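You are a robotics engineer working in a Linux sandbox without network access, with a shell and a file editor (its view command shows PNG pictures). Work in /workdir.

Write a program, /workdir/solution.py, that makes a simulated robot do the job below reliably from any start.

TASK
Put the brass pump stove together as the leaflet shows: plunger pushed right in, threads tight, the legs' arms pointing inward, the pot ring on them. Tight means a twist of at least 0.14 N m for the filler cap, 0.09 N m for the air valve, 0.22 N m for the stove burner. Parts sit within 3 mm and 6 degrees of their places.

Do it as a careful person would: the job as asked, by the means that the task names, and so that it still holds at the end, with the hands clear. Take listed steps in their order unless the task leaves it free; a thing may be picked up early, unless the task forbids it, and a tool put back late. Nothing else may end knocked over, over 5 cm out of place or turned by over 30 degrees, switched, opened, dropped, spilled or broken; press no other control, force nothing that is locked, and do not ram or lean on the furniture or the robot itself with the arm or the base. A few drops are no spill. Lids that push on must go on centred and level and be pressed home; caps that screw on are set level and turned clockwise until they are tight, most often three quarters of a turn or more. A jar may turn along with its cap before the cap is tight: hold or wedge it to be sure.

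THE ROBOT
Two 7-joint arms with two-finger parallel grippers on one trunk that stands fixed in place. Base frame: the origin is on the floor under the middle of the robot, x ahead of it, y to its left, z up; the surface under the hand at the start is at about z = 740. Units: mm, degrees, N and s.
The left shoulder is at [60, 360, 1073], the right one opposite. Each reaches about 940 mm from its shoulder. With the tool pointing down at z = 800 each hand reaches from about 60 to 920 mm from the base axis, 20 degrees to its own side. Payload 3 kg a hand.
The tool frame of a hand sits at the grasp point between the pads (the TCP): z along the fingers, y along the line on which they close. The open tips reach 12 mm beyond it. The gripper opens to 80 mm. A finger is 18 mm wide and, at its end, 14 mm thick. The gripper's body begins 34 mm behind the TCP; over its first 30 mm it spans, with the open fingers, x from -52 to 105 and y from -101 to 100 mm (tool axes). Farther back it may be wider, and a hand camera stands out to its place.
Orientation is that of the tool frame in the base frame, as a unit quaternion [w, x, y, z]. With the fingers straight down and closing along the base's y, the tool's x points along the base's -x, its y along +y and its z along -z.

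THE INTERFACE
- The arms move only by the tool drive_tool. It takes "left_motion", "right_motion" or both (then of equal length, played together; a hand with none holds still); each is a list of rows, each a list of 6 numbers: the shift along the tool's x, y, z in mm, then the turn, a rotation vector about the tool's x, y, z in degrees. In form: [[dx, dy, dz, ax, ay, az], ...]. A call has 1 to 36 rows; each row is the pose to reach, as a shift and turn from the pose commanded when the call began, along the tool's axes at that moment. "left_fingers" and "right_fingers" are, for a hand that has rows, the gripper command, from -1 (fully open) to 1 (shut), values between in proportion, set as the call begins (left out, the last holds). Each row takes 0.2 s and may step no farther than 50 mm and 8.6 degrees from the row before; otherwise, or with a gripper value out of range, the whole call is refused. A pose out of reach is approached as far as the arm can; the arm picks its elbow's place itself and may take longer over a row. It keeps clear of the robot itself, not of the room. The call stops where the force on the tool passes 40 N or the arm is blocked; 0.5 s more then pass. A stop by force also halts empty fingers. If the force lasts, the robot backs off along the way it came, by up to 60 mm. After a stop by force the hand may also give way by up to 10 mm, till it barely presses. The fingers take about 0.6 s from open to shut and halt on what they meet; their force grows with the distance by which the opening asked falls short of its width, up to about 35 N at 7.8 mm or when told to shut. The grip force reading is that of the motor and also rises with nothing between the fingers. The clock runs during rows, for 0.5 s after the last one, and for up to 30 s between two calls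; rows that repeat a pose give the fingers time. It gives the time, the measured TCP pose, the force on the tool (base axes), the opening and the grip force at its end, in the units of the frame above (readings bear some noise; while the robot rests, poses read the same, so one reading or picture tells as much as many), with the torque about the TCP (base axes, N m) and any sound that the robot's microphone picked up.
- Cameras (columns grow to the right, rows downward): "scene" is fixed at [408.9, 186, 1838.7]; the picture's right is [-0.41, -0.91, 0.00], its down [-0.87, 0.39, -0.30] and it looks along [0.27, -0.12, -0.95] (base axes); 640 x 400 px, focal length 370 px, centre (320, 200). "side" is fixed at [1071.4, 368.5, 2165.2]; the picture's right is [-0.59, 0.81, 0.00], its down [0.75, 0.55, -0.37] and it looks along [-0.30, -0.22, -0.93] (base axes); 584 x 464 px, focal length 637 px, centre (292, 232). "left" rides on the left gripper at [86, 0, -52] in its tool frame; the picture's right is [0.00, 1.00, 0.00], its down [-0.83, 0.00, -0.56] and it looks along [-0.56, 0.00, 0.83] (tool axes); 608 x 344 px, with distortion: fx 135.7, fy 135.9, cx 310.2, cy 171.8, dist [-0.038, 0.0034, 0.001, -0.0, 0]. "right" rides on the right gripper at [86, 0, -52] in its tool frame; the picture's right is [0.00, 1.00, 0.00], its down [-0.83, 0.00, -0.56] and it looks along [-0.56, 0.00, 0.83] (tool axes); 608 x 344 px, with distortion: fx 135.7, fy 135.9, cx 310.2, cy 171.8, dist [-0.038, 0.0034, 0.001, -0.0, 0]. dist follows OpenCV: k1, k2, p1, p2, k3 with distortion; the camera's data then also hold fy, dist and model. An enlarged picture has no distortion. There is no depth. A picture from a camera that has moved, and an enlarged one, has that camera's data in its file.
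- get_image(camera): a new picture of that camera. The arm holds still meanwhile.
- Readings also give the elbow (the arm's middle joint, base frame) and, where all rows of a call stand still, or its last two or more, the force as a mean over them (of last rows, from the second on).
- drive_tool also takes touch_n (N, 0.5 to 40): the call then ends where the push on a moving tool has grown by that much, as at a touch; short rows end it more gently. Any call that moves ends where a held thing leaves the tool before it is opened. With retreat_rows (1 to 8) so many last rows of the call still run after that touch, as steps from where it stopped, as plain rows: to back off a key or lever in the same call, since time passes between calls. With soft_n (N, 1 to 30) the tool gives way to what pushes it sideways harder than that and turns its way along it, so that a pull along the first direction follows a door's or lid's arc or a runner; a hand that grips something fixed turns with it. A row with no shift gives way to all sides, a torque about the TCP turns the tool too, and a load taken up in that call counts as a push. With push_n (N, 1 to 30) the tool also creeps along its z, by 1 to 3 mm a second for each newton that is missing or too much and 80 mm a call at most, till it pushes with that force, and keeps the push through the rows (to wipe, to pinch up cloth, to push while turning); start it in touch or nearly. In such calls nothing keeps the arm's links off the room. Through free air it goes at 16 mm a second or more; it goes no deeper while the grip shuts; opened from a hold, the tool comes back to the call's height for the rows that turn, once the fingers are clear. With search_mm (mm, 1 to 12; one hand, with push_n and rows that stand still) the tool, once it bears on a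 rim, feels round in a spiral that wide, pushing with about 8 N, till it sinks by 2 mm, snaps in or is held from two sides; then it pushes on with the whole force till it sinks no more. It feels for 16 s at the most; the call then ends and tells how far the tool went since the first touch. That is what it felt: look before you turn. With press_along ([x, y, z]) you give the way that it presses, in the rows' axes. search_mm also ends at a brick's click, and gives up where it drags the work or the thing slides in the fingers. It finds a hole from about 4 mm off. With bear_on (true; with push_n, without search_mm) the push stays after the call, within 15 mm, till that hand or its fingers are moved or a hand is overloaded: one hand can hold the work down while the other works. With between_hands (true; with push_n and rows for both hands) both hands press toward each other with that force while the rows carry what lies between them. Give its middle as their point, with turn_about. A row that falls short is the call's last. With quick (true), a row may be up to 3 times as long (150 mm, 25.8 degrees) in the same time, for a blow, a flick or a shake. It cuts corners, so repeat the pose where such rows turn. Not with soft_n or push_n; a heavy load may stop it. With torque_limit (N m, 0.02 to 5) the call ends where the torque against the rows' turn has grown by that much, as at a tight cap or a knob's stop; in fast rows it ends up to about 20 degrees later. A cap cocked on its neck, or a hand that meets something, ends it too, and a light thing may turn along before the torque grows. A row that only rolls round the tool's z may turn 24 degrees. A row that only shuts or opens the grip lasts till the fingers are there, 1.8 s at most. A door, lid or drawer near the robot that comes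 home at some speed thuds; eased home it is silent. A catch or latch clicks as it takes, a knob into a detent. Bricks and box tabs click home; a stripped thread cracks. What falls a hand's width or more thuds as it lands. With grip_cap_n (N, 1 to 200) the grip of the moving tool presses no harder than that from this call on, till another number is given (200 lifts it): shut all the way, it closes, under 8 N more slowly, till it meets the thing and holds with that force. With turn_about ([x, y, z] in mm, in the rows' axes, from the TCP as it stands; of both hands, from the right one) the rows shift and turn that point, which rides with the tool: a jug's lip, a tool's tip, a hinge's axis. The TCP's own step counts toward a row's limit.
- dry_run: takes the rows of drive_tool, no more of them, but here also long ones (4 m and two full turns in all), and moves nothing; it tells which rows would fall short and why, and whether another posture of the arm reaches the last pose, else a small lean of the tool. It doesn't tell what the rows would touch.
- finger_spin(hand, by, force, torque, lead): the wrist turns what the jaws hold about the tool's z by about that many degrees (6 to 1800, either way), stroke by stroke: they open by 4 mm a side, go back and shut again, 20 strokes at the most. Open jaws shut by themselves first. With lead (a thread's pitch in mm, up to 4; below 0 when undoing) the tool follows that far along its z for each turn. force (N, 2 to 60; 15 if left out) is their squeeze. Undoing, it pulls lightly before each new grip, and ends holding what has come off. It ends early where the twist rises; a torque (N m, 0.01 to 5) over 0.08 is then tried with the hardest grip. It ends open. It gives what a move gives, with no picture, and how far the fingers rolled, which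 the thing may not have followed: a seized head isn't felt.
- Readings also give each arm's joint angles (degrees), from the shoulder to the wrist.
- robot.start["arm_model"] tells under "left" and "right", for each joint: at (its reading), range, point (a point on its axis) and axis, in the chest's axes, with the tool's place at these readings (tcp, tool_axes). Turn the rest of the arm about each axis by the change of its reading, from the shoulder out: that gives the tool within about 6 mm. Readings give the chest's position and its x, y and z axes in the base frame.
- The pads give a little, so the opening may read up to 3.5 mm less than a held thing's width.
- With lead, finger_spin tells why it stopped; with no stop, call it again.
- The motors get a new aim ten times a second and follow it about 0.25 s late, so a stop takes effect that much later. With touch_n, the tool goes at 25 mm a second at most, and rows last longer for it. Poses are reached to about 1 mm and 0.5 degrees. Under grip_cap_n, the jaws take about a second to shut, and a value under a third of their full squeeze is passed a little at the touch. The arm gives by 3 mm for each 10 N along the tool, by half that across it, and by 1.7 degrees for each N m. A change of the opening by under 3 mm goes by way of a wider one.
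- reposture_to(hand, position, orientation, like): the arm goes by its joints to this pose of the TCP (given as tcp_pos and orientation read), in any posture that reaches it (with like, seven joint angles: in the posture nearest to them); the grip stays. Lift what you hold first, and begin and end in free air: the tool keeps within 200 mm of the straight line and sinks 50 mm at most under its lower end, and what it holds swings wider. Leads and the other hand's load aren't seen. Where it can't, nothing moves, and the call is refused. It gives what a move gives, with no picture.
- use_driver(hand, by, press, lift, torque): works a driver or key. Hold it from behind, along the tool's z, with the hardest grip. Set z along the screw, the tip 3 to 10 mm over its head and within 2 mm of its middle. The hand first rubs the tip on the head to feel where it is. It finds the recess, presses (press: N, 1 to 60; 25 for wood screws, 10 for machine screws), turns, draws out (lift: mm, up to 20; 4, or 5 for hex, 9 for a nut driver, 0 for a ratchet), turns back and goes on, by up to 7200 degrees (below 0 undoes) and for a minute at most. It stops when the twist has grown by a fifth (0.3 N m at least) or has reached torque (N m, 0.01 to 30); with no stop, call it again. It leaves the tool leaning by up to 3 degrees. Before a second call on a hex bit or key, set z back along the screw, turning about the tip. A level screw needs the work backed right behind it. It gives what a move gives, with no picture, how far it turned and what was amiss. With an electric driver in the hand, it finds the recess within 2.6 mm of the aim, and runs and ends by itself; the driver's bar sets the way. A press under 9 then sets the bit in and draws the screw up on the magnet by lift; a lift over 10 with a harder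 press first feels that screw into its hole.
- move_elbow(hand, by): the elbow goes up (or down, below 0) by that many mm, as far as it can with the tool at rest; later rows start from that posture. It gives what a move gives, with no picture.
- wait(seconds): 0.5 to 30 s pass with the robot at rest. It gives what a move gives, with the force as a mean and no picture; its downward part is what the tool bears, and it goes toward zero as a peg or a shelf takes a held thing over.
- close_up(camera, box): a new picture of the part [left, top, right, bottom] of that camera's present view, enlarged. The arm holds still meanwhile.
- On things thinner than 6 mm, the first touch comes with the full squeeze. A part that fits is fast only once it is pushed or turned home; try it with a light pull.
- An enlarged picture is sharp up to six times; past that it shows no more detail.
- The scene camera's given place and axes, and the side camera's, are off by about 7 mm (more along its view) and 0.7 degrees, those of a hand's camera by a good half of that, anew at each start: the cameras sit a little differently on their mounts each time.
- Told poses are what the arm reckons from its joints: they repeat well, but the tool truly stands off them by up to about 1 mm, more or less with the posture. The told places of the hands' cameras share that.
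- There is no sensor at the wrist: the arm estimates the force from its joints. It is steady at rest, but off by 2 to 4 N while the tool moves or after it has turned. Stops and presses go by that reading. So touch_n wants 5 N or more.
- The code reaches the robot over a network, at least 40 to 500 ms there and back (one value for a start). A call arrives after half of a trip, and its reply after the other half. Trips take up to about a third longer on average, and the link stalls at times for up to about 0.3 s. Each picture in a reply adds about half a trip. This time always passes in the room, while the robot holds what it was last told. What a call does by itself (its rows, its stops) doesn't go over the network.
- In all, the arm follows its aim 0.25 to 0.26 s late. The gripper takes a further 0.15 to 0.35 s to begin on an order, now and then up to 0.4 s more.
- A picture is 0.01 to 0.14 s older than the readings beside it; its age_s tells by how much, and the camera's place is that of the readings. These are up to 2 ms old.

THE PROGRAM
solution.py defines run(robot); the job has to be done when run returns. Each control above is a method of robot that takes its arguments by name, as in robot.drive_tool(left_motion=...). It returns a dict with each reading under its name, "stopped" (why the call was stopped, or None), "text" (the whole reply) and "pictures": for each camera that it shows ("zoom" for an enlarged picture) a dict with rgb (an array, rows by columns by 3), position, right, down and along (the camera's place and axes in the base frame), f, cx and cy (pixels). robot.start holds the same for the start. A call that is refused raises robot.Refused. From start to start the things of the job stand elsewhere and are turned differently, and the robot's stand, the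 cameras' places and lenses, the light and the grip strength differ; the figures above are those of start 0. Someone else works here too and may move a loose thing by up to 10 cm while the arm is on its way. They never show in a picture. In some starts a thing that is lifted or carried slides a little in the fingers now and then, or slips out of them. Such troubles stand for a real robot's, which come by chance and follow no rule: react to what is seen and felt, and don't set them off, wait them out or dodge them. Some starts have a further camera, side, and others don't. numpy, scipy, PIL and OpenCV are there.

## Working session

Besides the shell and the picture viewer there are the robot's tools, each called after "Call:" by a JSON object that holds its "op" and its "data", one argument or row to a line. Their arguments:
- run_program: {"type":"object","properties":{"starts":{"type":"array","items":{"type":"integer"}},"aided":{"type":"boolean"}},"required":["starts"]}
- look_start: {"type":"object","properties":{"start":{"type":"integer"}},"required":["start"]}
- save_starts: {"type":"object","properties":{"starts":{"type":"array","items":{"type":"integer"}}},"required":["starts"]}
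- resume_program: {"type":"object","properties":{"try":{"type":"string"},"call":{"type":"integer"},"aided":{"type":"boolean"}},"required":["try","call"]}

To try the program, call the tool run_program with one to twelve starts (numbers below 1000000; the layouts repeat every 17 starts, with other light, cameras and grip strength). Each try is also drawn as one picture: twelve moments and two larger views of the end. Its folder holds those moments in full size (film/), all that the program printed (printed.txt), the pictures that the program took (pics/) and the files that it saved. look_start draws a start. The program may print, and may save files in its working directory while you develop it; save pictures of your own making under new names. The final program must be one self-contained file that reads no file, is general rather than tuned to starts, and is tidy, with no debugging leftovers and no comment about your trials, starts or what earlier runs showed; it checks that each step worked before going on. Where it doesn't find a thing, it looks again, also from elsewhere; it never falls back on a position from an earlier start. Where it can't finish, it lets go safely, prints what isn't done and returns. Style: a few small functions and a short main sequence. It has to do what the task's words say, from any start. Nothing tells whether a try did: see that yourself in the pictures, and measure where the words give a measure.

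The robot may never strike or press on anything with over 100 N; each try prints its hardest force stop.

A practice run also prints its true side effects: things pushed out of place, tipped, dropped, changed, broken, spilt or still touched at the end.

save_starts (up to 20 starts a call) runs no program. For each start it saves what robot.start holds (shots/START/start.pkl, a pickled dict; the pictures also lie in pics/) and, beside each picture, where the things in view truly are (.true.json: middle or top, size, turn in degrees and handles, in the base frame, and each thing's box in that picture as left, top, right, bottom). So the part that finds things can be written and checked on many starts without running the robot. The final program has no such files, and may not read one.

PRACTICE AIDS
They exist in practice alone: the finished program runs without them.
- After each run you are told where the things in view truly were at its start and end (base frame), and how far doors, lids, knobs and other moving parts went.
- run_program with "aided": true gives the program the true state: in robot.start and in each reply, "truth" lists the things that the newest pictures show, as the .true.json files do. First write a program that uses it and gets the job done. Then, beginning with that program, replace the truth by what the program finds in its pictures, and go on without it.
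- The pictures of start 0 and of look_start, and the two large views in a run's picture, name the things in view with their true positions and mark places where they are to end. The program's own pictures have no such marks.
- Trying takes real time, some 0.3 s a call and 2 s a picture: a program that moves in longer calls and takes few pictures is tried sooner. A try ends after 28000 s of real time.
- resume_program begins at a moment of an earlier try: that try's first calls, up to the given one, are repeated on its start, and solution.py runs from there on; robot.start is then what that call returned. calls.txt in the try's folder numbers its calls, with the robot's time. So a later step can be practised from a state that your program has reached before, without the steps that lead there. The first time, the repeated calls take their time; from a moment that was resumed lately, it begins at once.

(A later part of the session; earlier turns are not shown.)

Call:
{"op": "run_program", "data": {
  "starts": [100,101,102,103,104,105,106,107,108,109,110,111]
}}

```text
start 100: the program ran to its end; ended at 1411 s after 636 calls; force stops 0; side effects: none; picture: runs/044_start100/film.png
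truly, at the start (base frame, mm): brass stove tank middle [816.0, 99.0, 798.0], turned -180.0 degrees; pump plunger middle [651.0, -206.0, 773.0], turned -180.0 degrees; spirit dish middle [601.0, 275.0, 746.0], turned 73.0 degrees; flame ring middle [730.0, -200.0, 761.0], turned -90.0 degrees; flame spreader middle [868.0, -60.0, 748.0], turned 152.0 degrees; stove leg middle [824.0, -180.0, 838.0], turned 0.0 degrees; stove leg middle [824.0, -240.0, 838.0], turned 0.0 degrees; stove leg middle [824.0, -300.0, 838.0], turned 0.0 degrees; pot ring middle [827.0, 407.0, 768.0], turned -88.0 degrees; filler cap middle [643.0, 176.0, 751.0], turned 41.0 degrees; air valve middle [604.0, 527.0, 754.0], turned 24.0 degrees; stove burner middle [582.0, -37.0, 774.0], turned 2.0 degrees; burner board middle [745.0, -200.0, 761.0], turned -90.0 degrees
truly, at the end (base frame, mm): brass stove tank middle [677.0, 16.0, 798.0], turned -119.0 degrees; pump plunger middle [640.0, -53.0, 775.0], turned 151.0 degrees; spirit dish middle [680.0, 21.0, 846.0], turned 55.0 degrees; flame ring middle [680.0, 20.0, 898.0], turned -59.0 degrees; flame spreader middle [680.0, 20.0, 911.0], turned -86.0 degrees; stove leg middle [714.0, -36.0, 850.0], turned -59.0 degrees; stove leg middle [712.0, 77.0, 850.0], turned 61.0 degrees; stove leg middle [615.0, 19.0, 850.0], turned -179.0 degrees; pot ring middle [681.0, 20.0, 935.0], turned -59.0 degrees; filler cap middle [651.0, 68.0, 830.0], turned 93.0 degrees; air valve middle [651.0, 68.0, 847.0], turned -29.0 degrees; stove burner middle [680.0, 20.0, 877.0], turned -91.0 degrees; grate board middle [783.0, 405.0, 752.0], turned -88.0 degrees; burner board middle [745.0, -202.0, 761.0], turned -90.0 degrees
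Trouble: the filler cap has slipped out of the fingers.
Trouble: the filler cap is not where it was thought to be.
Trouble: the burner has slipped out of the fingers.
Trouble: the leg 3 is not where it was thought to be.
Trouble: the leg 3 is not where it was thought to be.
Trouble: the pot ring has slipped out of the fingers.

start 101: the program ran to its end; ended at 482 s after 221 calls; force stops 0; side effects: none; picture: runs/044_start101/film.png
truly, at the start (base frame, mm): brass stove tank middle [800.0, -11.0, 798.0], turned 20.0 degrees; pump plunger middle [664.0, -311.0, 773.0], turned 174.0 degrees; spirit dish middle [620.0, 193.0, 758.0], turned 38.0 degrees; flame ring middle [744.0, -313.0, 761.0], turned -96.0 degrees; flame spreader middle [817.0, -483.0, 748.0], turned -92.0 degrees; stove leg middle [839.0, -302.0, 838.0], turned -6.0 degrees; stove leg middle [833.0, -362.0, 838.0], turned -6.0 degrees; stove leg middle [827.0, -422.0, 838.0], turned -6.0 degrees; pot ring middle [802.0, 262.0, 768.0], turned -97.0 degrees; filler cap middle [691.0, 440.0, 751.0], turned 48.0 degrees; air valve middle [573.0, 88.0, 754.0], turned 65.0 degrees; stove burner middle [667.0, -415.0, 786.0], turned 79.0 degrees; burner board middle [758.0, -315.0, 761.0], turned -96.0 degrees; grate board middle [757.0, 268.0, 752.0], turned -97.0 degrees
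truly, at the end (base frame, mm): brass stove tank middle [664.0, 3.0, 798.0], turned -50.0 degrees; pump plunger middle [664.0, -311.0, 773.0], turned 174.0 degrees; spirit dish middle [620.0, 193.0, 758.0], turned 38.0 degrees; flame ring middle [744.0, -313.0, 761.0], turned -96.0 degrees; flame spreader middle [817.0, -483.0, 748.0], turned -92.0 degrees; stove leg middle [839.0, -302.0, 838.0], turned -6.0 degrees; stove leg middle [833.0, -362.0, 838.0], turned -6.0 degrees; stove leg middle [827.0, -422.0, 838.0], turned -6.0 degrees; pot ring middle [802.0, 262.0, 768.0], turned -97.0 degrees; filler cap middle [691.0, 440.0, 751.0], turned 48.0 degrees; air valve middle [573.0, 88.0, 754.0], turned 65.0 degrees; stove burner middle [667.0, -415.0, 786.0], turned 79.0 degrees; grate board middle [757.0, 268.0, 752.0], turned -97.0 degrees; stove leaflet middle [1068.0, -95.0, 873.0], turned -92.0 degrees; burner board middle [758.0, -315.0, 761.0], turned -96.0 degrees
Trouble: the fingers met something beside the tank.
Trouble: the fingers met something beside the tank.
Trouble: the fingers met something beside the tank.
Trouble: the fingers met something beside the tank.
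Trouble: the fingers met something beside the tank.
Trouble: the fingers met something beside the tank.
Trouble: the fingers met something beside the tank.
Trouble: the fingers met something beside the tank.

start 102: the program ran to its end; ended at 1494 s after 684 calls; force stops 0; side effects: none; picture: runs/044_start102/film.png
truly, at the start (base frame, mm): brass stove tank middle [867.0, 8.0, 798.0], turned -66.0 degrees; pump plunger middle [651.0, -305.0, 773.0], turned -180.0 degrees; spirit dish middle [665.0, -94.0, 746.0], turned -141.0 degrees; flame ring middle [730.0, -300.0, 761.0], turned -90.0 degrees; flame spreader middle [740.0, -218.0, 760.0], turned 99.0 degrees; stove leg middle [824.0, -280.0, 838.0], turned 0.0 degrees; stove leg middle [824.0, -340.0, 838.0], turned 0.0 degrees; stove leg middle [824.0, -400.0, 838.0], turned 0.0 degrees; pot ring middle [810.0, 305.0, 768.0], turned -101.0 degrees; filler cap middle [689.0, 467.0, 756.0], turned -123.0 degrees; air valve middle [710.0, 51.0, 754.0], turned 109.0 degrees; stove burner middle [598.0, 10.0, 774.0], turned 166.0 degrees; grate board middle [766.0, 313.0, 752.0], turned -101.0 degrees; burner board middle [745.0, -300.0, 761.0], turned -90.0 degrees
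truly, at the end (base frame, mm): brass stove tank middle [662.0, -26.0, 798.0], turned -86.0 degrees; pump plunger middle [667.0, -104.0, 775.0], turned 179.0 degrees; spirit dish middle [660.0, -21.0, 846.0], turned -65.0 degrees; flame ring middle [662.0, -21.0, 898.0], turned -55.0 degrees; flame spreader middle [661.0, -21.0, 911.0], turned 133.0 degrees; stove leg middle [721.0, -50.0, 850.0], turned -26.0 degrees; stove leg middle [657.0, 44.0, 850.0], turned 94.0 degrees; stove leg middle [607.0, -57.0, 850.0], turned -146.0 degrees; pot ring middle [661.0, -21.0, 935.0], turned -26.0 degrees; filler cap middle [611.0, 4.0, 830.0], turned 146.0 degrees; air valve middle [611.0, 4.0, 847.0], turned -175.0 degrees; stove burner middle [661.0, -21.0, 877.0], turned 154.0 degrees; burner board middle [745.0, -300.0, 761.0], turned -90.0 degrees; grate board middle [766.0, 313.0, 752.0], turned -101.0 degrees
Trouble: the spirit dish is not where it was thought to be.

start 103: the program ran to its end; ended at 923 s after 498 calls; force stops 0; side effects: none; picture: runs/044_start103/film.png
truly, at the start (base frame, mm): brass stove tank middle [776.0, 99.0, 798.0], turned -108.0 degrees; pump plunger middle [661.0, -214.0, 773.0], turned -173.0 degrees; spirit dish middle [645.0, 367.0, 758.0], turned 142.0 degrees; flame ring middle [742.0, -172.0, 761.0], turned 92.0 degrees; flame spreader middle [827.0, -113.0, 760.0], turned -28.0 degrees; stove leg middle [831.0, -168.0, 838.0], turned 7.0 degrees; stove leg middle [838.0, -228.0, 838.0], turned 7.0 degrees; stove leg middle [845.0, -288.0, 838.0], turned 7.0 degrees; pot ring middle [777.0, 392.0, 768.0], turned -99.0 degrees; filler cap middle [572.0, 357.0, 751.0], turned 50.0 degrees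; air valve middle [754.0, 504.0, 766.0], turned -10.0 degrees; stove burner middle [644.0, -312.0, 786.0], turned 111.0 degrees; burner board middle [754.0, -198.0, 761.0], turned -83.0 degrees
truly, at the end (base frame, mm): brass stove tank middle [659.0, 61.0, 798.0], turned -90.0 degrees; pump plunger middle [659.0, -17.0, 775.0], turned 179.0 degrees; spirit dish middle [660.0, 66.0, 846.0], turned 66.0 degrees; flame ring middle [659.0, 66.0, 898.0], turned 107.0 degrees; flame spreader middle [660.0, 66.0, 911.0], turned 106.0 degrees; stove leg middle [715.0, 33.0, 850.0], turned -30.0 degrees; stove leg middle [658.0, 132.0, 850.0], turned 90.0 degrees; stove leg middle [603.0, 34.0, 850.0], turned -150.0 degrees; pot ring middle [659.0, 67.0, 935.0], turned 148.0 degrees; filler cap middle [611.0, 95.0, 830.0], turned 20.0 degrees; air valve middle [611.0, 95.0, 847.0], turned -30.0 degrees; stove burner middle [659.0, 67.0, 877.0], turned 110.0 degrees; grate board middle [732.0, 399.0, 752.0], turned -99.0 degrees; burner board middle [754.0, -198.0, 761.0], turned -83.0 degrees

start 104: the program ran to its end; ended at 1140 s after 590 calls; force stops 0; side effects: none; picture: runs/044_start104/film.png
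truly, at the start (base frame, mm): brass stove tank middle [776.0, 10.0, 798.0], turned 86.0 degrees; pump plunger middle [663.0, -333.0, 773.0], turned -170.0 degrees; spirit dish middle [603.0, 270.0, 746.0], turned 17.0 degrees; flame ring middle [741.0, -314.0, 761.0], turned -80.0 degrees; flame spreader middle [900.0, -246.0, 748.0], turned 51.0 degrees; stove leg middle [830.0, -279.0, 838.0], turned 10.0 degrees; stove leg middle [840.0, -338.0, 838.0], turned 10.0 degrees; stove leg middle [850.0, -397.0, 838.0], turned 10.0 degrees; pot ring middle [810.0, 280.0, 768.0], turned -90.0 degrees; filler cap middle [676.0, 445.0, 751.0], turned -17.0 degrees; air valve middle [921.0, 236.0, 754.0], turned -84.0 degrees; stove burner middle [627.0, 12.0, 774.0], turned 105.0 degrees; burner board middle [755.0, -312.0, 761.0], turned -80.0 degrees; grate board middle [765.0, 280.0, 752.0], turned -90.0 degrees
truly, at the end (base frame, mm): brass stove tank middle [700.0, -20.0, 798.0], turned -82.0 degrees; pump plunger middle [710.0, -97.0, 775.0], turned -173.0 degrees; spirit dish middle [699.0, -14.0, 846.0], turned -21.0 degrees; flame ring middle [700.0, -14.0, 898.0], turned -58.0 degrees; flame spreader middle [699.0, -15.0, 911.0], turned 163.0 degrees; stove leg middle [760.0, -39.0, 850.0], turned -22.0 degrees; stove leg middle [690.0, 50.0, 850.0], turned 98.0 degrees; stove leg middle [648.0, -54.0, 850.0], turned -142.0 degrees; pot ring middle [698.0, -14.0, 935.0], turned -143.0 degrees; filler cap middle [648.0, 7.0, 830.0], turned -114.0 degrees; air valve middle [648.0, 7.0, 847.0], turned 112.0 degrees; stove burner middle [699.0, -14.0, 877.0], turned 73.0 degrees; burner board middle [758.0, -314.0, 761.0], turned -82.0 degrees; grate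 board middle [765.0, 280.0, 752.0], turned -90.0 degrees

start 105: the program ran to its end; ended at 971 s after 507 calls; force stops 0; side effects: none; picture: runs/044_start105/film.png
truly, at the start (base frame, mm): brass stove tank middle [811.0, 85.0, 798.0], turned 16.0 degrees; pump plunger middle [651.0, -206.0, 773.0], turned -180.0 degrees; spirit dish middle [589.0, 448.0, 746.0], turned 162.0 degrees; flame ring middle [739.0, -217.0, 761.0], turned -1.0 degrees; flame spreader middle [687.0, -360.0, 748.0], turned 146.0 degrees; stove leg middle [824.0, -180.0, 838.0], turned 0.0 degrees; stove leg middle [824.0, -240.0, 838.0], turned 0.0 degrees; stove leg middle [824.0, -300.0, 838.0], turned 0.0 degrees; pot ring middle [823.0, 357.0, 768.0], turned -87.0 degrees; filler cap middle [889.0, 226.0, 757.0], turned -2.0 degrees; air valve middle [568.0, 380.0, 754.0], turned 116.0 degrees; stove burner middle [794.0, -373.0, 774.0], turned 145.0 degrees; burner board middle [745.0, -200.0, 761.0], turned -90.0 degrees; grate board middle [778.0, 354.0, 752.0], turned -87.0 degrees
truly, at the end (base frame, mm): brass stove tank middle [654.0, 47.0, 798.0], turned -84.0 degrees; pump plunger middle [662.0, -31.0, 775.0], turned -174.0 degrees; spirit dish middle [653.0, 52.0, 846.0], turned 124.0 degrees; flame ring middle [653.0, 52.0, 898.0], turned 36.0 degrees; flame spreader middle [653.0, 52.0, 911.0], turned 123.0 degrees; stove leg middle [713.0, 26.0, 850.0], turned -24.0 degrees; stove leg middle [646.0, 117.0, 850.0], turned 96.0 degrees; stove leg middle [601.0, 14.0, 850.0], turned -144.0 degrees; pot ring middle [653.0, 51.0, 935.0], turned -24.0 degrees; filler cap middle [602.0, 75.0, 830.0], turned -70.0 degrees; air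 valve middle [602.0, 75.0, 847.0], turned 157.0 degrees; stove burner middle [653.0, 53.0, 877.0], turned 109.0 degrees; grate board middle [778.0, 354.0, 752.0], turned -87.0 degrees; burner board middle [745.0, -200.0, 761.0], turned -90.0 degrees

start 106: the program ran to its end; ended at 1632 s after 944 calls; force stops 0; side effects: none; picture: runs/044_start106/film.png
truly, at the start (base frame, mm): brass stove tank middle [701.0, 39.0, 798.0], turned 138.0 degrees; pump plunger middle [651.0, -256.0, 773.0], turned -180.0 degrees; spirit dish middle [645.0, 437.0, 758.0], turned 170.0 degrees; flame ring middle [730.0, -250.0, 761.0], turned -90.0 degrees; flame spreader middle [600.0, -160.0, 755.0], turned -70.0 degrees; stove leg middle [824.0, -230.0, 838.0], turned 0.0 degrees; stove leg middle [824.0, -290.0, 838.0], turned 0.0 degrees; stove leg middle [824.0, -350.0, 838.0], turned 0.0 degrees; pot ring middle [799.0, 352.0, 768.0], turned -92.0 degrees; filler cap middle [803.0, 233.0, 763.0], turned 133.0 degrees; air valve middle [921.0, 293.0, 754.0], turned 151.0 degrees; stove burner middle [877.0, -149.0, 786.0], turned -157.0 degrees; burner board middle [745.0, -250.0, 761.0], turned -90.0 degrees
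truly, at the end (base frame, mm): brass stove tank middle [693.0, 36.0, 798.0], turned -90.0 degrees; pump plunger middle [692.0, -42.0, 775.0], turned 179.0 degrees; spirit dish middle [693.0, 41.0, 846.0], turned 139.0 degrees; flame ring middle [735.0, -250.0, 761.0], turned -89.0 degrees; flame spreader middle [600.0, -160.0, 755.0], turned -70.0 degrees; stove leg middle [828.0, -229.0, 838.0], turned 1.0 degrees; stove leg middle [829.0, -290.0, 838.0], turned 1.0 degrees; stove leg middle [830.0, -349.0, 838.0], turned 1.0 degrees; pot ring middle [799.0, 353.0, 768.0], turned -93.0 degrees; filler cap middle [645.0, 70.0, 830.0], turned 163.0 degrees; air valve middle [645.0, 70.0, 847.0], turned -30.0 degrees; stove burner middle [1036.0, -149.0, 760.0], turned -134.0 degrees; grate board middle [754.0, 355.0, 752.0], turned -93.0 degrees; burner board middle [750.0, -250.0, 761.0], turned -89.0 degrees
Trouble: the fingers missed the pump plunger.
Trouble: the burner is not where it was thought to be.
Trouble: the burner is nowhere to be seen.
Trouble: the burner is nowhere to be seen.
Trouble: the burner is nowhere to be seen.
Trouble: the burner is nowhere to be seen.
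Trouble: the burner is nowhere to be seen.
Trouble: the burner is nowhere to be seen.

start 107: the program ran to its end; ended at 1024 s after 539 calls; force stops 0; side effects: none; picture: runs/044_start107/film.png
truly, at the start (base frame, mm): brass stove tank middle [866.0, -7.0, 798.0], turned -78.0 degrees; pump plunger middle [653.0, -304.0, 773.0], turned -175.0 degrees; spirit dish middle [618.0, 251.0, 753.0], turned -165.0 degrees; flame ring middle [707.0, -201.0, 761.0], turned -36.0 degrees; flame spreader middle [692.0, -62.0, 748.0], turned 131.0 degrees; stove leg middle [824.0, -265.0, 838.0], turned 5.0 degrees; stove leg middle [829.0, -325.0, 838.0], turned 5.0 degrees; stove leg middle [834.0, -385.0, 838.0], turned 5.0 degrees; pot ring middle [810.0, 280.0, 768.0], turned -90.0 degrees; filler cap middle [595.0, 373.0, 751.0], turned -52.0 degrees; air valve middle [752.0, 431.0, 754.0], turned 79.0 degrees; stove burner middle [659.0, 1.0, 760.0], turned -147.0 degrees; grate board middle [765.0, 280.0, 752.0], turned -90.0 degrees; burner board middle [747.0, -291.0, 761.0], turned -85.0 degrees
truly, at the end (base frame, mm): brass stove tank middle [650.0, -38.0, 798.0], turned -88.0 degrees; pump plunger middle [652.0, -116.0, 775.0], turned 2.0 degrees; spirit dish middle [650.0, -32.0, 846.0], turned -109.0 degrees; flame ring middle [650.0, -32.0, 898.0], turned 27.0 degrees; flame spreader middle [649.0, -32.0, 911.0], turned 133.0 degrees; stove leg middle [708.0, -63.0, 850.0], turned -28.0 degrees; stove leg middle [648.0, 33.0, 850.0], turned 92.0 degrees; stove leg middle [595.0, -67.0, 850.0], turned -148.0 degrees; pot ring middle [650.0, -32.0, 935.0], turned -88.0 degrees; filler cap middle [600.0, -6.0,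 830.0], turned -96.0 degrees; air valve middle [600.0, -6.0, 847.0], turned 137.0 degrees; stove burner middle [650.0, -32.0, 877.0], turned -166.0 degrees; burner board middle [746.0, -292.0, 761.0], turned -86.0 degrees; grate board middle [765.0, 280.0, 752.0], turned -90.0 degrees

start 108: the program ran to its end; ended at 902 s after 489 calls; force stops 0; side effects: none; picture: runs/044_start108/film.png
truly, at the start (base frame, mm): brass stove tank middle [815.0, 9.0, 798.0], turned -138.0 degrees; pump plunger middle [651.0, -327.0, 773.0], turned 178.0 degrees; spirit dish middle [673.0, 205.0, 758.0], turned -90.0 degrees; flame ring middle [731.0, -324.0, 761.0], turned -92.0 degrees; flame spreader middle [698.0, -428.0, 760.0], turned 115.0 degrees; stove leg middle [826.0, -307.0, 838.0], turned -2.0 degrees; stove leg middle [824.0, -367.0, 838.0], turned -2.0 degrees; stove leg middle [822.0, -427.0, 838.0], turned -2.0 degrees; pot ring middle [810.0, 280.0, 768.0], turned -90.0 degrees; filler cap middle [646.0, 119.0, 751.0], turned -104.0 degrees; air valve middle [600.0, 223.0, 754.0], turned -157.0 degrees; stove burner middle [586.0, -20.0, 774.0], turned 0.0 degrees; burner board middle [746.0, -325.0, 761.0], turned -92.0 degrees; grate board middle [765.0, 280.0, 752.0], turned -90.0 degrees
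truly, at the end (base frame, mm): brass stove tank middle [686.0, -23.0, 798.0], turned -88.0 degrees; pump plunger middle [690.0, -105.0, 775.0], turned 3.0 degrees; spirit dish middle [687.0, -18.0, 846.0], turned -72.0 degrees; flame ring middle [687.0, -17.0, 898.0], turned -59.0 degrees; flame spreader middle [686.0, -18.0, 911.0], turned 147.0 degrees; stove leg middle [744.0, -48.0, 850.0], turned -28.0 degrees; stove leg middle [682.0, 48.0, 850.0], turned 92.0 degrees; stove leg middle [631.0, -53.0, 850.0], turned -148.0 degrees; pot ring middle [687.0, -18.0, 935.0], turned -28.0 degrees; filler cap middle [637.0, 8.0, 830.0], turned -42.0 degrees; air valve middle [637.0, 8.0, 847.0], turned 168.0 degrees; stove burner middle [686.0, -18.0, 877.0], turned -14.0 degrees; burner board middle [746.0, -325.0, 761.0], turned -92.0 degrees; grate board middle [765.0, 280.0, 752.0], turned -90.0 degrees

start 109: the program ran to its end; ended at 1043 s after 524 calls; force stops 0; side effects: none; picture: runs/044_start109/film.png
truly, at the start (base frame, mm): brass stove tank middle [865.0, 10.0, 798.0], turned -90.0 degrees; pump plunger middle [649.0, -307.0, 773.0], turned -178.0 degrees; spirit dish middle [633.0, 99.0, 746.0], turned 39.0 degrees; flame ring middle [728.0, -299.0, 761.0], turned -88.0 degrees; flame spreader middle [660.0, -77.0, 748.0], turned 142.0 degrees; stove leg middle [822.0, -276.0, 838.0], turned 2.0 degrees; stove leg middle [824.0, -336.0, 838.0], turned 2.0 degrees; stove leg middle [825.0, -396.0, 838.0], turned 2.0 degrees; pot ring middle [799.0, 288.0, 768.0], turned -90.0 degrees; filler cap middle [760.0, 155.0, 757.0], turned 71.0 degrees; air valve middle [572.0, 221.0, 754.0], turned 66.0 degrees;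 stove burner middle [733.0, -97.0, 774.0], turned -152.0 degrees; burner board middle [743.0, -298.0, 761.0], turned -88.0 degrees; grate board middle [754.0, 288.0, 752.0], turned -90.0 degrees
truly, at the end (base frame, mm): brass stove tank middle [671.0, -40.0, 798.0], turned -99.0 degrees; pump plunger middle [658.0, -117.0, 775.0], turned 171.0 degrees; spirit dish middle [672.0, -35.0, 846.0], turned 74.0 degrees; flame ring middle [672.0, -36.0, 898.0], turned -53.0 degrees; flame spreader middle [672.0, -35.0, 911.0], turned 117.0 degrees; stove leg middle [722.0, -76.0, 850.0], turned -39.0 degrees; stove leg middle [682.0, 29.0, 850.0], turned 81.0 degrees; stove leg middle [610.0, -58.0, 850.0], turned -159.0 degrees; pot ring middle [670.0, -34.0, 935.0], turned -38.0 degrees; filler cap middle [629.0, 1.0, 830.0], turned 141.0 degrees; air valve middle [629.0, 1.0, 847.0], turned 141.0 degrees; stove burner middle [672.0, -35.0, 877.0], turned -171.0 degrees; burner board middle [743.0, -298.0, 761.0], turned -88.0 degrees; grate board middle [754.0, 288.0, 752.0], turned -90.0 degrees

start 110: the program ran to its end; ended at 1905 s after 1096 calls; force stops 0; side effects: ps hood on the floor; picture: runs/044_start110/film.png
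truly, at the start (base frame, mm): brass stove tank middle [884.0, 28.0, 798.0], turned -100.0 degrees; pump plunger middle [651.0, -256.0, 773.0], turned -180.0 degrees; spirit dish middle [714.0, 517.0, 746.0], turned -44.0 degrees; flame ring middle [733.0, -203.0, 761.0], turned -105.0 degrees; flame spreader middle [585.0, -91.0, 748.0], turned -121.0 degrees; stove leg middle [824.0, -230.0, 838.0], turned 0.0 degrees; stove leg middle [824.0, -290.0, 838.0], turned 0.0 degrees; stove leg middle [824.0, -350.0, 838.0], turned 0.0 degrees; pot ring middle [792.0, 362.0, 768.0], turned -96.0 degrees; filler cap middle [653.0, 244.0, 757.0], turned -73.0 degrees; air valve middle [651.0, 452.0, 766.0], turned 50.0 degrees; stove burner middle [728.0, 6.0, 774.0], turned -120.0 degrees; grate board middle [748.0, 367.0, 752.0], turned -96.0 degrees; burner board middle [745.0, -250.0, 761.0], turned -90.0 degrees
truly, at the end (base frame, mm): brass stove tank middle [665.0, 35.0, 798.0], turned -80.0 degrees; pump plunger middle [678.0, -42.0, 775.0], turned -170.0 degrees; spirit dish middle [665.0, 41.0, 846.0], turned 10.0 degrees; flame ring middle [664.0, 41.0, 898.0], turned -66.0 degrees; flame spreader middle [289.0, 31.0, 8.0], turned -172.0 degrees; stove leg middle [824.0, -230.0, 838.0], turned 0.0 degrees; stove leg middle [824.0, -290.0, 838.0], turned 0.0 degrees; stove leg middle [824.0, -350.0, 838.0], turned 0.0 degrees; pot ring middle [792.0, 362.0, 768.0], turned -96.0 degrees; filler cap middle [612.0, 60.0, 830.0], turned 9.0 degrees; air valve middle [612.0, 60.0, 847.0], turned -125.0 degrees; stove burner middle [664.0, 41.0, 877.0], turned -153.0 degrees; burner board middle [745.0, -250.0, 761.0], turned -90.0 degrees; grate board middle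 [748.0, 367.0, 752.0], turned -96.0 degrees
Trouble: the air valve has slipped out of the fingers.
Trouble: the air valve has slipped out of the fingers.
Trouble: the flame spreader has slipped out of the fingers.
Trouble: the flame spreader is nowhere to be seen.
Trouble: the flame spreader is nowhere to be seen.
Trouble: the flame spreader is nowhere to be seen.
Trouble: the flame spreader is nowhere to be seen.
Trouble: the flame spreader is nowhere to be seen.

start 111: the program ran to its end; ended at 1189 s after 600 calls; force stops 0; side effects: none; picture: runs/044_start111/film.png
truly, at the start (base frame, mm): brass stove tank middle [850.0, -20.0, 798.0], turned 31.0 degrees; pump plunger middle [651.0, -306.0, 773.0], turned -180.0 degrees; spirit dish middle [630.0, -37.0, 746.0], turned -118.0 degrees; flame ring middle [747.0, -222.0, 761.0], turned 115.0 degrees; flame spreader middle [731.0, -470.0, 748.0], turned -36.0 degrees; stove leg middle [824.0, -280.0, 838.0], turned 0.0 degrees; stove leg middle [824.0, -340.0, 838.0], turned 0.0 degrees; stove leg middle [824.0, -400.0, 838.0], turned 0.0 degrees; pot ring middle [773.0, 267.0, 768.0], turned -93.0 degrees; filler cap middle [664.0, 440.0, 751.0], turned -123.0 degrees; air valve middle [703.0, 138.0, 754.0], turned -144.0 degrees; stove burner middle [680.0, -483.0, 760.0], turned 172.0 degrees; burner board middle [745.0, -300.0, 761.0], turned -90.0 degrees; grate board middle [728.0, 270.0, 752.0], turned -93.0 degrees
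truly, at the end (base frame, mm): brass stove tank middle [657.0, -37.0, 798.0], turned -80.0 degrees; pump plunger middle [670.0, -113.0, 775.0], turned -170.0 degrees; spirit dish middle [655.0, -31.0, 846.0], turned -153.0 degrees; flame ring middle [656.0, -31.0, 898.0], turned 140.0 degrees; flame spreader middle [656.0, -31.0, 911.0], turned 151.0 degrees; stove leg middle [717.0, -53.0, 850.0], turned -20.0 degrees; stove leg middle [645.0, 33.0, 850.0], turned 100.0 degrees; stove leg middle [606.0, -73.0, 850.0], turned -140.0 degrees; pot ring middle [655.0, -31.0, 935.0], turned -80.0 degrees; filler cap middle [604.0, -12.0, 830.0], turned 142.0 degrees; air valve middle [604.0, -12.0, 847.0], turned -35.0 degrees; stove burner middle [656.0, -31.0, 877.0], turned -161.0 degrees; grate board middle [728.0, 270.0, 752.0], turned -93.0 degrees; burner board middle [745.0, -300.0, 761.0], turned -90.0 degrees
```

```bash
cd /workdir/dev; python lg.py 044_start101 80 175 -a | cut -c1-220; python lg.py 044_start106 | cut -c1-330 | head -24
```

```text
== 044_start101
  #80 inspect spreader True sh 0.84/0.81/0.81 [819.2 -482.3 748.5] tilt0 yaw-0 d2
  #85 inspect cap True sh 0.62/0.59/0.58 [691.5 439.5 751.] tilt180 yaw1 d1
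  #89 inspect valve True sh 0.78/0.73/0.73 [573.2 87.9 753.8] tilt0 yaw65 d3
#89 164s PLACE_TANK TANK
  #89 take tank right [0 0 20.2] at [-93. 0 53.6] open30 cost0.0
  #93 sight tank sh 0.55/0.55 d [-1.5 0.8 0] [0 0 -0.1]
  #94 !! Trouble: the fingers met something beside the tank.
  #101 inspect tank True sh 0.64/0.62/0.62 [797.2 -11.9 798.] tilt0 yaw20 d1
  #101 take tank right [0 0 20.2] at [-93. 0 53.6] open30 cost3.0
  #104 sight tank sh 0.54/0.54 d [-1.6 0.2 0] [0 0 0]
  #106 width 13.8
  #114 inspect tank True sh 0.67/0.61/0.61 [679.2 -17.9 798.] tilt0 yaw10 d3
  #114 take tank left [0 0 9.9] at [-93. 0 53.6] open30 cost0.2
  #118 sight tank sh 0.69/0.69 d [-2.5 -0.5 0] [0 0 0.2]
  #120 width 13.8
  #128 inspect tank True sh 0.63/0.63/0.62 [693.7 52.3 798.] tilt0 yaw-40 d1
  #128 take tank right [0 0 79.7] at [46.5 -80.5 53.6] open30 cost0.1
  #132 sight tank sh 0.54/0.54 d [-0.1 1.7 0] [0 0 -0.3]
  #133 !! Trouble: the fingers met something beside the tank.
  #140 inspect tank True sh 0.63/0.62/0.62 [693.8 52.3 798.] tilt0 yaw-40 d2
  #140 take tank right [0 0 79.8] at [46.5 -80.5 53.6] open30 cost3.1
  #144 sight tank sh 0.55/0.55 d [-0.2 2. 0] [0 0 -0.4]
  #145 !! Trouble: the fingers met something beside the tank.
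  #152 inspect tank True sh 0.62/0.62/0.61 [693.9 52.2 798.] tilt0 yaw-40 d2
  #152 take tank right [0 0 79.7] at [46.5 -80.5 53.6] open30 cost12.1
  #156 sight tank sh 0.55/0.55 d [-0.2 1.9 0] [0 0 -0.3]
  #157 !! Trouble: the fingers met something beside the tank.
  #164 inspect tank True sh 0.63/0.62/0.62 [693.8 52.3 798.] tilt0 yaw-40 d2
  #164 take tank right [0 0 79.7] at [46.5 -80.5 53.6] open30 cost27.1
  #168 sight tank sh 0.53/0.53 d [-0.1 1.6 0] [0 0 -0.3]
  #169 !! Trouble: the fingers met something beside the tank.
== 044_start106
#89 204s PLACE_TANK TANK; take tank L^0; take tank R^0; take tank L^0
#130 310s CAP; take cap L^0; low4.3; seat[4.2 0.2 0.2]; T12; T19; T-0; T16; T34; seat[-0.5 0.1 0.3]
#223 443s VALVE; take valve L^24; low9.6
  #236 stop stopped in row 3 (left hand): it sank and bears again, or is held from two
  #236 search ['the left tool went since the first touch: [-1.3, 1.6, -3.6]']; seat[6.3 2.3 0.4]; T54
  #292 check_seat valve sh 0.32/0.67 d [-0.1 -0.1 -0.2] [-0.1 -0.3 17.]; seat[-0.2 0.1 0.3]
#292 564s PLUNGER; take plunger R^0
  #299 !! Trouble: the fingers missed the plunger.; take plunger R^2
  #322 sight_load plunger sh 0.29/0.55 d [1. -0.3 2.1] [-3.9 0 -1.]; low67.8
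  #326 stop stopped in row 3 (right hand): it sank and bears again, or is held from two
  #326 search ['the right tool went since the first touch: [0.2, 68.0, 2.3]']; seat[1. 1.1 1.1]
#331 647s DISH; take dish L^0; low-0.2; seat[-0.3 0.9 0]
#349 683s BURNER; take burner R^36; sight burner sh 0.04/0.08 d [0 0 0] [0 0 0]
  #353 !! Trouble: the burner is not where it was thought to be.
  #365 inspect burner False sh 0.19/0.18/0.16 [876.9 -149.6 785.9] tilt0 yaw-0 d0
  #452 !! Trouble: the burner is nowhere to be seen.
  #463 inspect burner False sh 0.21/0.19/0.18 [876.9 -149.6 785.9] tilt0 yaw-0 d0
  #550 !! Trouble: the burner is nowhere to be seen.
  #561 inspect burner False sh 0.22/0.20/0.19 [876.9 -149.6 785.9] tilt0 yaw-0 d0
  #648 !! Trouble: the burner is nowhere to be seen.
  #659 inspect burner False sh 0.21/0.18/0.16 [876.9 -149.6 785.9] tilt0 yaw-0 d0
  #747 !! Trouble: the burner is nowhere to be seen.
  #758 inspect burner False sh 0.24/0.19/0.19 [876.9 -149.6 785.9] tilt0 yaw-0 d0
```

```bash
cd /workdir/dev; python lg.py 044_start110 | cut -c1-330 | head -34; python lg.py 044_start100 | cut -c1-300; python lg.py 044_start102 | grep -B3 -A2 '!!' | cut -c1-300
```

```text
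== 044_start110
#89 163s PLACE_TANK TANK; take burner L^0; low0.5; take tank R^12
#120 256s CAP; take cap L^34; low4.5; seat[4.4 0.2 0.3]; T49; T13; T14; T34; T15; seat[-0.2 0 0.3]
#219 402s VALVE; take valve L^0
  #226 stop stopped in row 16 (left hand): the held thing left the tool; the commanded; SOUND heard: thud
  #237 inspect valve False sh 0.62/0.56/0.38 [652.5 57.1 753.8] tilt0 yaw159 d0; take tank R^0; take valve R^11; low0.5; take valve R^3
  #294 sight valve sh 0.33/0.33 d [0.4 -1.1 0] [0 0 0.8]
  #298 stop stopped in row 15 (right hand): the held thing left the tool; the commanded; SOUND heard: thud; take valve R^1; low-1.0; take valve R^2; low5.8
  #340 stop stopped in row 3 (right hand): it sank and bears again, or is held from two
  #340 search ['the right tool went since the first touch: [-0.6, 0.8, -2.8]']; seat[3.9 0.6 1.1]; T50
  #400 sight tank sh 0.36/0.50 d [-1.7 -0.7 0] [0 0 -3.1]
  #401 check_seat valve sh 0.20/0.59 d [0.2 -0.4 -0.2] [0.5 0.1 21.6]; seat[-0.2 0.3 0.5]
#401 768s PLUNGER; take tank L^0; take plunger R^0; low66.7
  #431 stop stopped in row 3 (right hand): it sank and bears again, or is held from two
  #431 search ['the right tool went since the first touch: [-10.0, 65.1, 0.3]']; seat[0.7 0.4 1.4]
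#436 854s DISH; take dish L^6
  #445 sight_load dish sh 0.13/0.63 d [-0.3 -0.3 -5.8] [-0.4 -0.9 0]; low0.1; seat[-0.2 0.7 0.3]
#453 893s BURNER; take burner L^0; low5.5; seat[5.4 0.3 0.3]; T27; T72; T30; seat[0.4 0.1 0.1]
#529 1024s RING; take ring R^0; low-0.7; seat[-0.1 0.3 0.3]
#546 1058s SPREADER; take spreader L^0
  #554 stop stopped in row 15 (left hand): the held thing left the tool; the commanded; SOUND heard: thud; SOUND heard: thud
  #565 inspect spreader False sh 0.73/0.70/0.69 [641.8 3. 748.6] tilt1 yaw-46 d0
  #635 inspect spreader False sh 0.54/0.31/0.27 [621.3 -131.7 767.6] tilt66 yaw-0 d0
  #664 !! Trouble: the spreader is nowhere to be seen.
  #675 inspect spreader False sh 0.77/0.76/0.73 [641.8 3. 748.6] tilt1 yaw-46 d0
  #770 !! Trouble: the spreader is nowhere to be seen.
  #781 inspect spreader False sh 0.77/0.73/0.70 [641.8 3. 748.6] tilt1 yaw-46 d0
  #803 inspect spreader False sh 0.40/0.28/0.27 [563.4 -73.2 785.9] tilt89 yaw89 d0
  #855 inspect spreader False sh 0.52/0.26/0.26 [626.2 -116.9 756.8] tilt112 yaw179 d0
  #884 !! Trouble: the spreader is nowhere to be seen.
  #895 inspect spreader False sh 0.71/0.68/0.68 [641.8 3. 748.6] tilt1 yaw-46 d0
  #990 !! Trouble: the spreader is nowhere to be seen.
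  #1001 inspect spreader False sh 0.76/0.71/0.69 [641.8 3. 748.6] tilt1 yaw-46 d0
  #1096 !! Trouble: the spreader is nowhere to be seen.
== 044_start100
#89 183s PLACE_TANK TANK; take burner L^0; low0.5; take tank L^0
#119 280s CAP; take cap L^0
  #125 stop stopped in row 8 (left hand): the held thing left the tool; the commanded p; take cap L^0; sight cap sh 0.05/0.06 d [0 0 0] [0 0 0]
  #139 !! Trouble: the cap is not where it was thought to be.
  #150 inspect cap False sh 0.08/0.07/0.07 [650.5 174. 751.] tilt0 yaw0 d0; take cap L^0; low4.1; seat[4.4 0.1 0.2]; T-4; T13; T19; T19; T25; seat[-0.1 0 0.1]
#262 540s PLACE_TANK TANK
#262 540s VALVE; take valve L^0; low3.7; seat[4. 0.3 0.9]; T55
  #329 check_seat valve sh 0.25/0.68 d [0 0 0.6] [0.1 -0.3 18.8]; seat[0.6 0.1 0.3]
#329 672s PLACE_TANK TANK
#329 672s PLUNGER; take plunger R^0; low65.5
  #344 stop stopped in row 3 (right hand): it sank and bears again, or is held from two
  #344 search ['the right tool went since the first touch: [3.4, 6.9, 0.5]']; seat[-0.1 1. 0.7]
#349 722s PLACE_TANK TANK
#349 722s DISH; take dish L^0; low0.3; seat[0.1 0.4 0.1]
#366 761s PLACE_TANK TANK
#366 761s BURNER; take burner L^0
  #373 stop stopped in row 8 (left hand): the held thing left the tool; the commanded p; take burner L^36; low5.8; seat[5.7 0.9 0.5]; T33; T38; T29; seat[0.4 0.1 0.1]
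#461 972s PLACE_TANK TANK
#461 972s RING; take ring R^0; low0.2; seat[-0.4 0.3 0.8]
#478 1011s PLACE_TANK TANK
#478 1011s SPREADER; take burner board R^0; take spreader R^24; low-0.1; seat[-0.2 0.6 0.4]; take burner board R^0
#522 1132s PLACE_TANK TANK
#522 1132s LEG 1; take leg 1 R^8; low33.4
  #535 search ['the right tool went since the first touch: [-0.5, 0.3, -0.7]']; seat[-0.3 2.3 1.7]
#540 1185s PLACE_TANK TANK
#540 1185s LEG 2; take leg 2 R^14; low-0.1; seat[-2.1 0.7 0.3]
#556 1223s PLACE_TANK TANK
#556 1223s LEG 3; take leg 3 R^8
  #565 sight_load leg 3 sh 0.24/0.25 d [0 0 0] [0 0 0]
  #565 !! Trouble: the leg 3 is not where it was thought to be.
  #576 sight_load leg 3 sh 0.28/0.25 d [0 -0.7 0.1] [-0.1 0.4 0.2]; low0.2
  #584 check_seat leg 3 sh 0.26/0.24 d [0 0 0] [0 0 0]
  #584 !! Trouble: the leg 3 is not where it was thought to be.
#596 1318s PLACE_TANK TANK
#596 1318s POT RING; take pot ring L^0
  #602 stop stopped in row 8 (left hand): the held thing left the tool; the commanded p; take pot ring L^0; low1.4; seat[1.2 0.8 0.2]
#636 1410s END CPU237 REAL1921
== 044_start102
#89 185s PLACE_TANK TANK; take burner R^0; low0.5; take dish L^0; sight dish sh 0.05/0.07 d [0 0 0] [0 0 0]
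  #111 !! Trouble: the dish is not where it was thought to be.
  #122 inspect dish False sh 0.14/0.13/0.12 [664.5 -94.7 746.] tilt0 yaw-0 d0; take dish R^0; low0.4; take tank R^12; take tank R^12; take tank R^0; take tank L^0
#214 520s CAP; take cap L^23; low5.3; seat[4.4 0.1 0.5]; sight tank sh 0.34/0.34 d [0.1 0 0] [0 0 0.1]; sight tank sh 0.36/0.36 d [0 0.2 0] [0 0 0.1]; T-1; T10; T16; T13; T20; T1; T5; T9; T16; T6; T18; T21; seat[0.2 0.1 0.2]
```

```bash
cd /workdir/runs; grep -E "^(9[0-9]|10[0-6]|12[89]|13[0-5]) " 044_start101/trace.txt | sed 's/  */ /g' | cut -d']' -f4- | cut -c1-150 | paste <(grep -E "^(9[0-9]|10[0-6]|12[89]|13[0-5]) " 044_start101/trace.txt | cut -d' ' -f1,2) -; grep -E "^ *(94|105|133|145)\b" 044_start101/calls.txt | cut -c1-400; ls 044_start101
```

```text
90 drive_tool	 [ 568 -350 1123] [ 3 -8 -2 120 0 68 1] [ 95 -361 1398]
91 drive_tool	 [ 569 -351 1123] [ 3 -8 -2 120 0 68 1] [ 95 -361 1398]
92 drive_tool	 [711 -44 839] [20 47 7 83 -7 50 10] [ 326 -251 1228]
94 drive_tool	 [707 -45 796] [20 51 7 83 -7 46 9] [ 335 -247 1208]
95 drive_tool	 [706 -45 796] [20 51 7 83 -7 47 9] [ 335 -247 1207]
96 drive_tool	 [707 -45 840] [20 47 7 84 -7 50 9] [ 325 -252 1231]
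97 drive_tool	 [707 -45 840] [20 46 7 84 -7 50 9] [ 324 -252 1232]
98 drive_tool	 [ 733 -11 1012] [25 44 4 61 -3 75 29] [ 311 -238 1242]
100 drive_tool	 [ 801 -163 955] [13 48 2 62 -2 69 16] [ 342 -289 1221]
102 drive_tool	 [ 801 -162 955] [14 48 2 62 -2 69 16] [ 342 -289 1221]
103 drive_tool	 [710 -45 838] [21 47 7 83 -7 50 9] [ 326 -250 1228]
105 drive_tool	 [708 -45 796] [21 51 7 83 -7 46 9] [ 335 -246 1208]
106 drive_tool	 [707 -45 795] [21 51 6 83 -7 46 9] [ 335 -246 1208]
129 drive_tool	 [ 569 -350 1124] [ 6 -8 -4 120 -1 69 2] [ 96 -363 1398]
130 drive_tool	 [ 569 -349 1124] [ 6 -8 -4 120 -1 69 2] [ 96 -363 1398]
131 drive_tool	 [677 -38 839] [ 19 43 10 91 -10 47 -47] [ 315 -258 1249]
133 drive_tool	 [677 -40 796] [ 19 47 10 91 -11 43 -46] [ 326 -253 1229]
134 drive_tool	 [677 -40 796] [ 19 47 10 91 -11 43 -46] [ 326 -253 1229]
135 drive_tool	 [676 -41 841] [ 18 42 10 92 -10 46 -46] [ 313 -259 1253]
94 182.6 s drive_tool
105 203.0 s drive_tool
133 270.0 s drive_tool
145 298.1 s drive_tool
calls.txt
ck221.pkl
ck89.pkl
film
film.png
log.txt
pics
printed.txt
s0056.pkl
s0061.pkl
s0066.pkl
s0071.pkl
s0076.pkl
s0080.pkl
s0085.pkl
s0089.pkl
s0093.pkl
s0101.pkl
s0104.pkl
s0114.pkl
s0118.pkl
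s0128.pkl
s0132.pkl
s0140.pkl
s0144.pkl
s0152.pkl
s0156.pkl
s0164.pkl
s0168.pkl
s0176.pkl
s0180.pkl
s0188.pkl
s0191.pkl
s0201.pkl
s0206.pkl
s0215.pkl
s0220.pkl
solution.py
trace.txt
v0056.jpg
v0061.jpg
v0066.jpg
v0071.jpg
v0076.jpg
v0080.jpg
v0085.jpg
v0089.jpg
v0093.jpg
v0101.jpg
v0104.jpg
v0114.jpg
v0118.jpg
v0128.jpg
v0132.jpg
v0140.jpg
v0144.jpg
v0152.jpg
v0156.jpg
v0164.jpg
v0168.jpg
v0176.jpg
v0180.jpg
v0188.jpg
v0191.jpg
v0201.jpg
v0206.jpg
v0215.jpg
v0220.jpg
```

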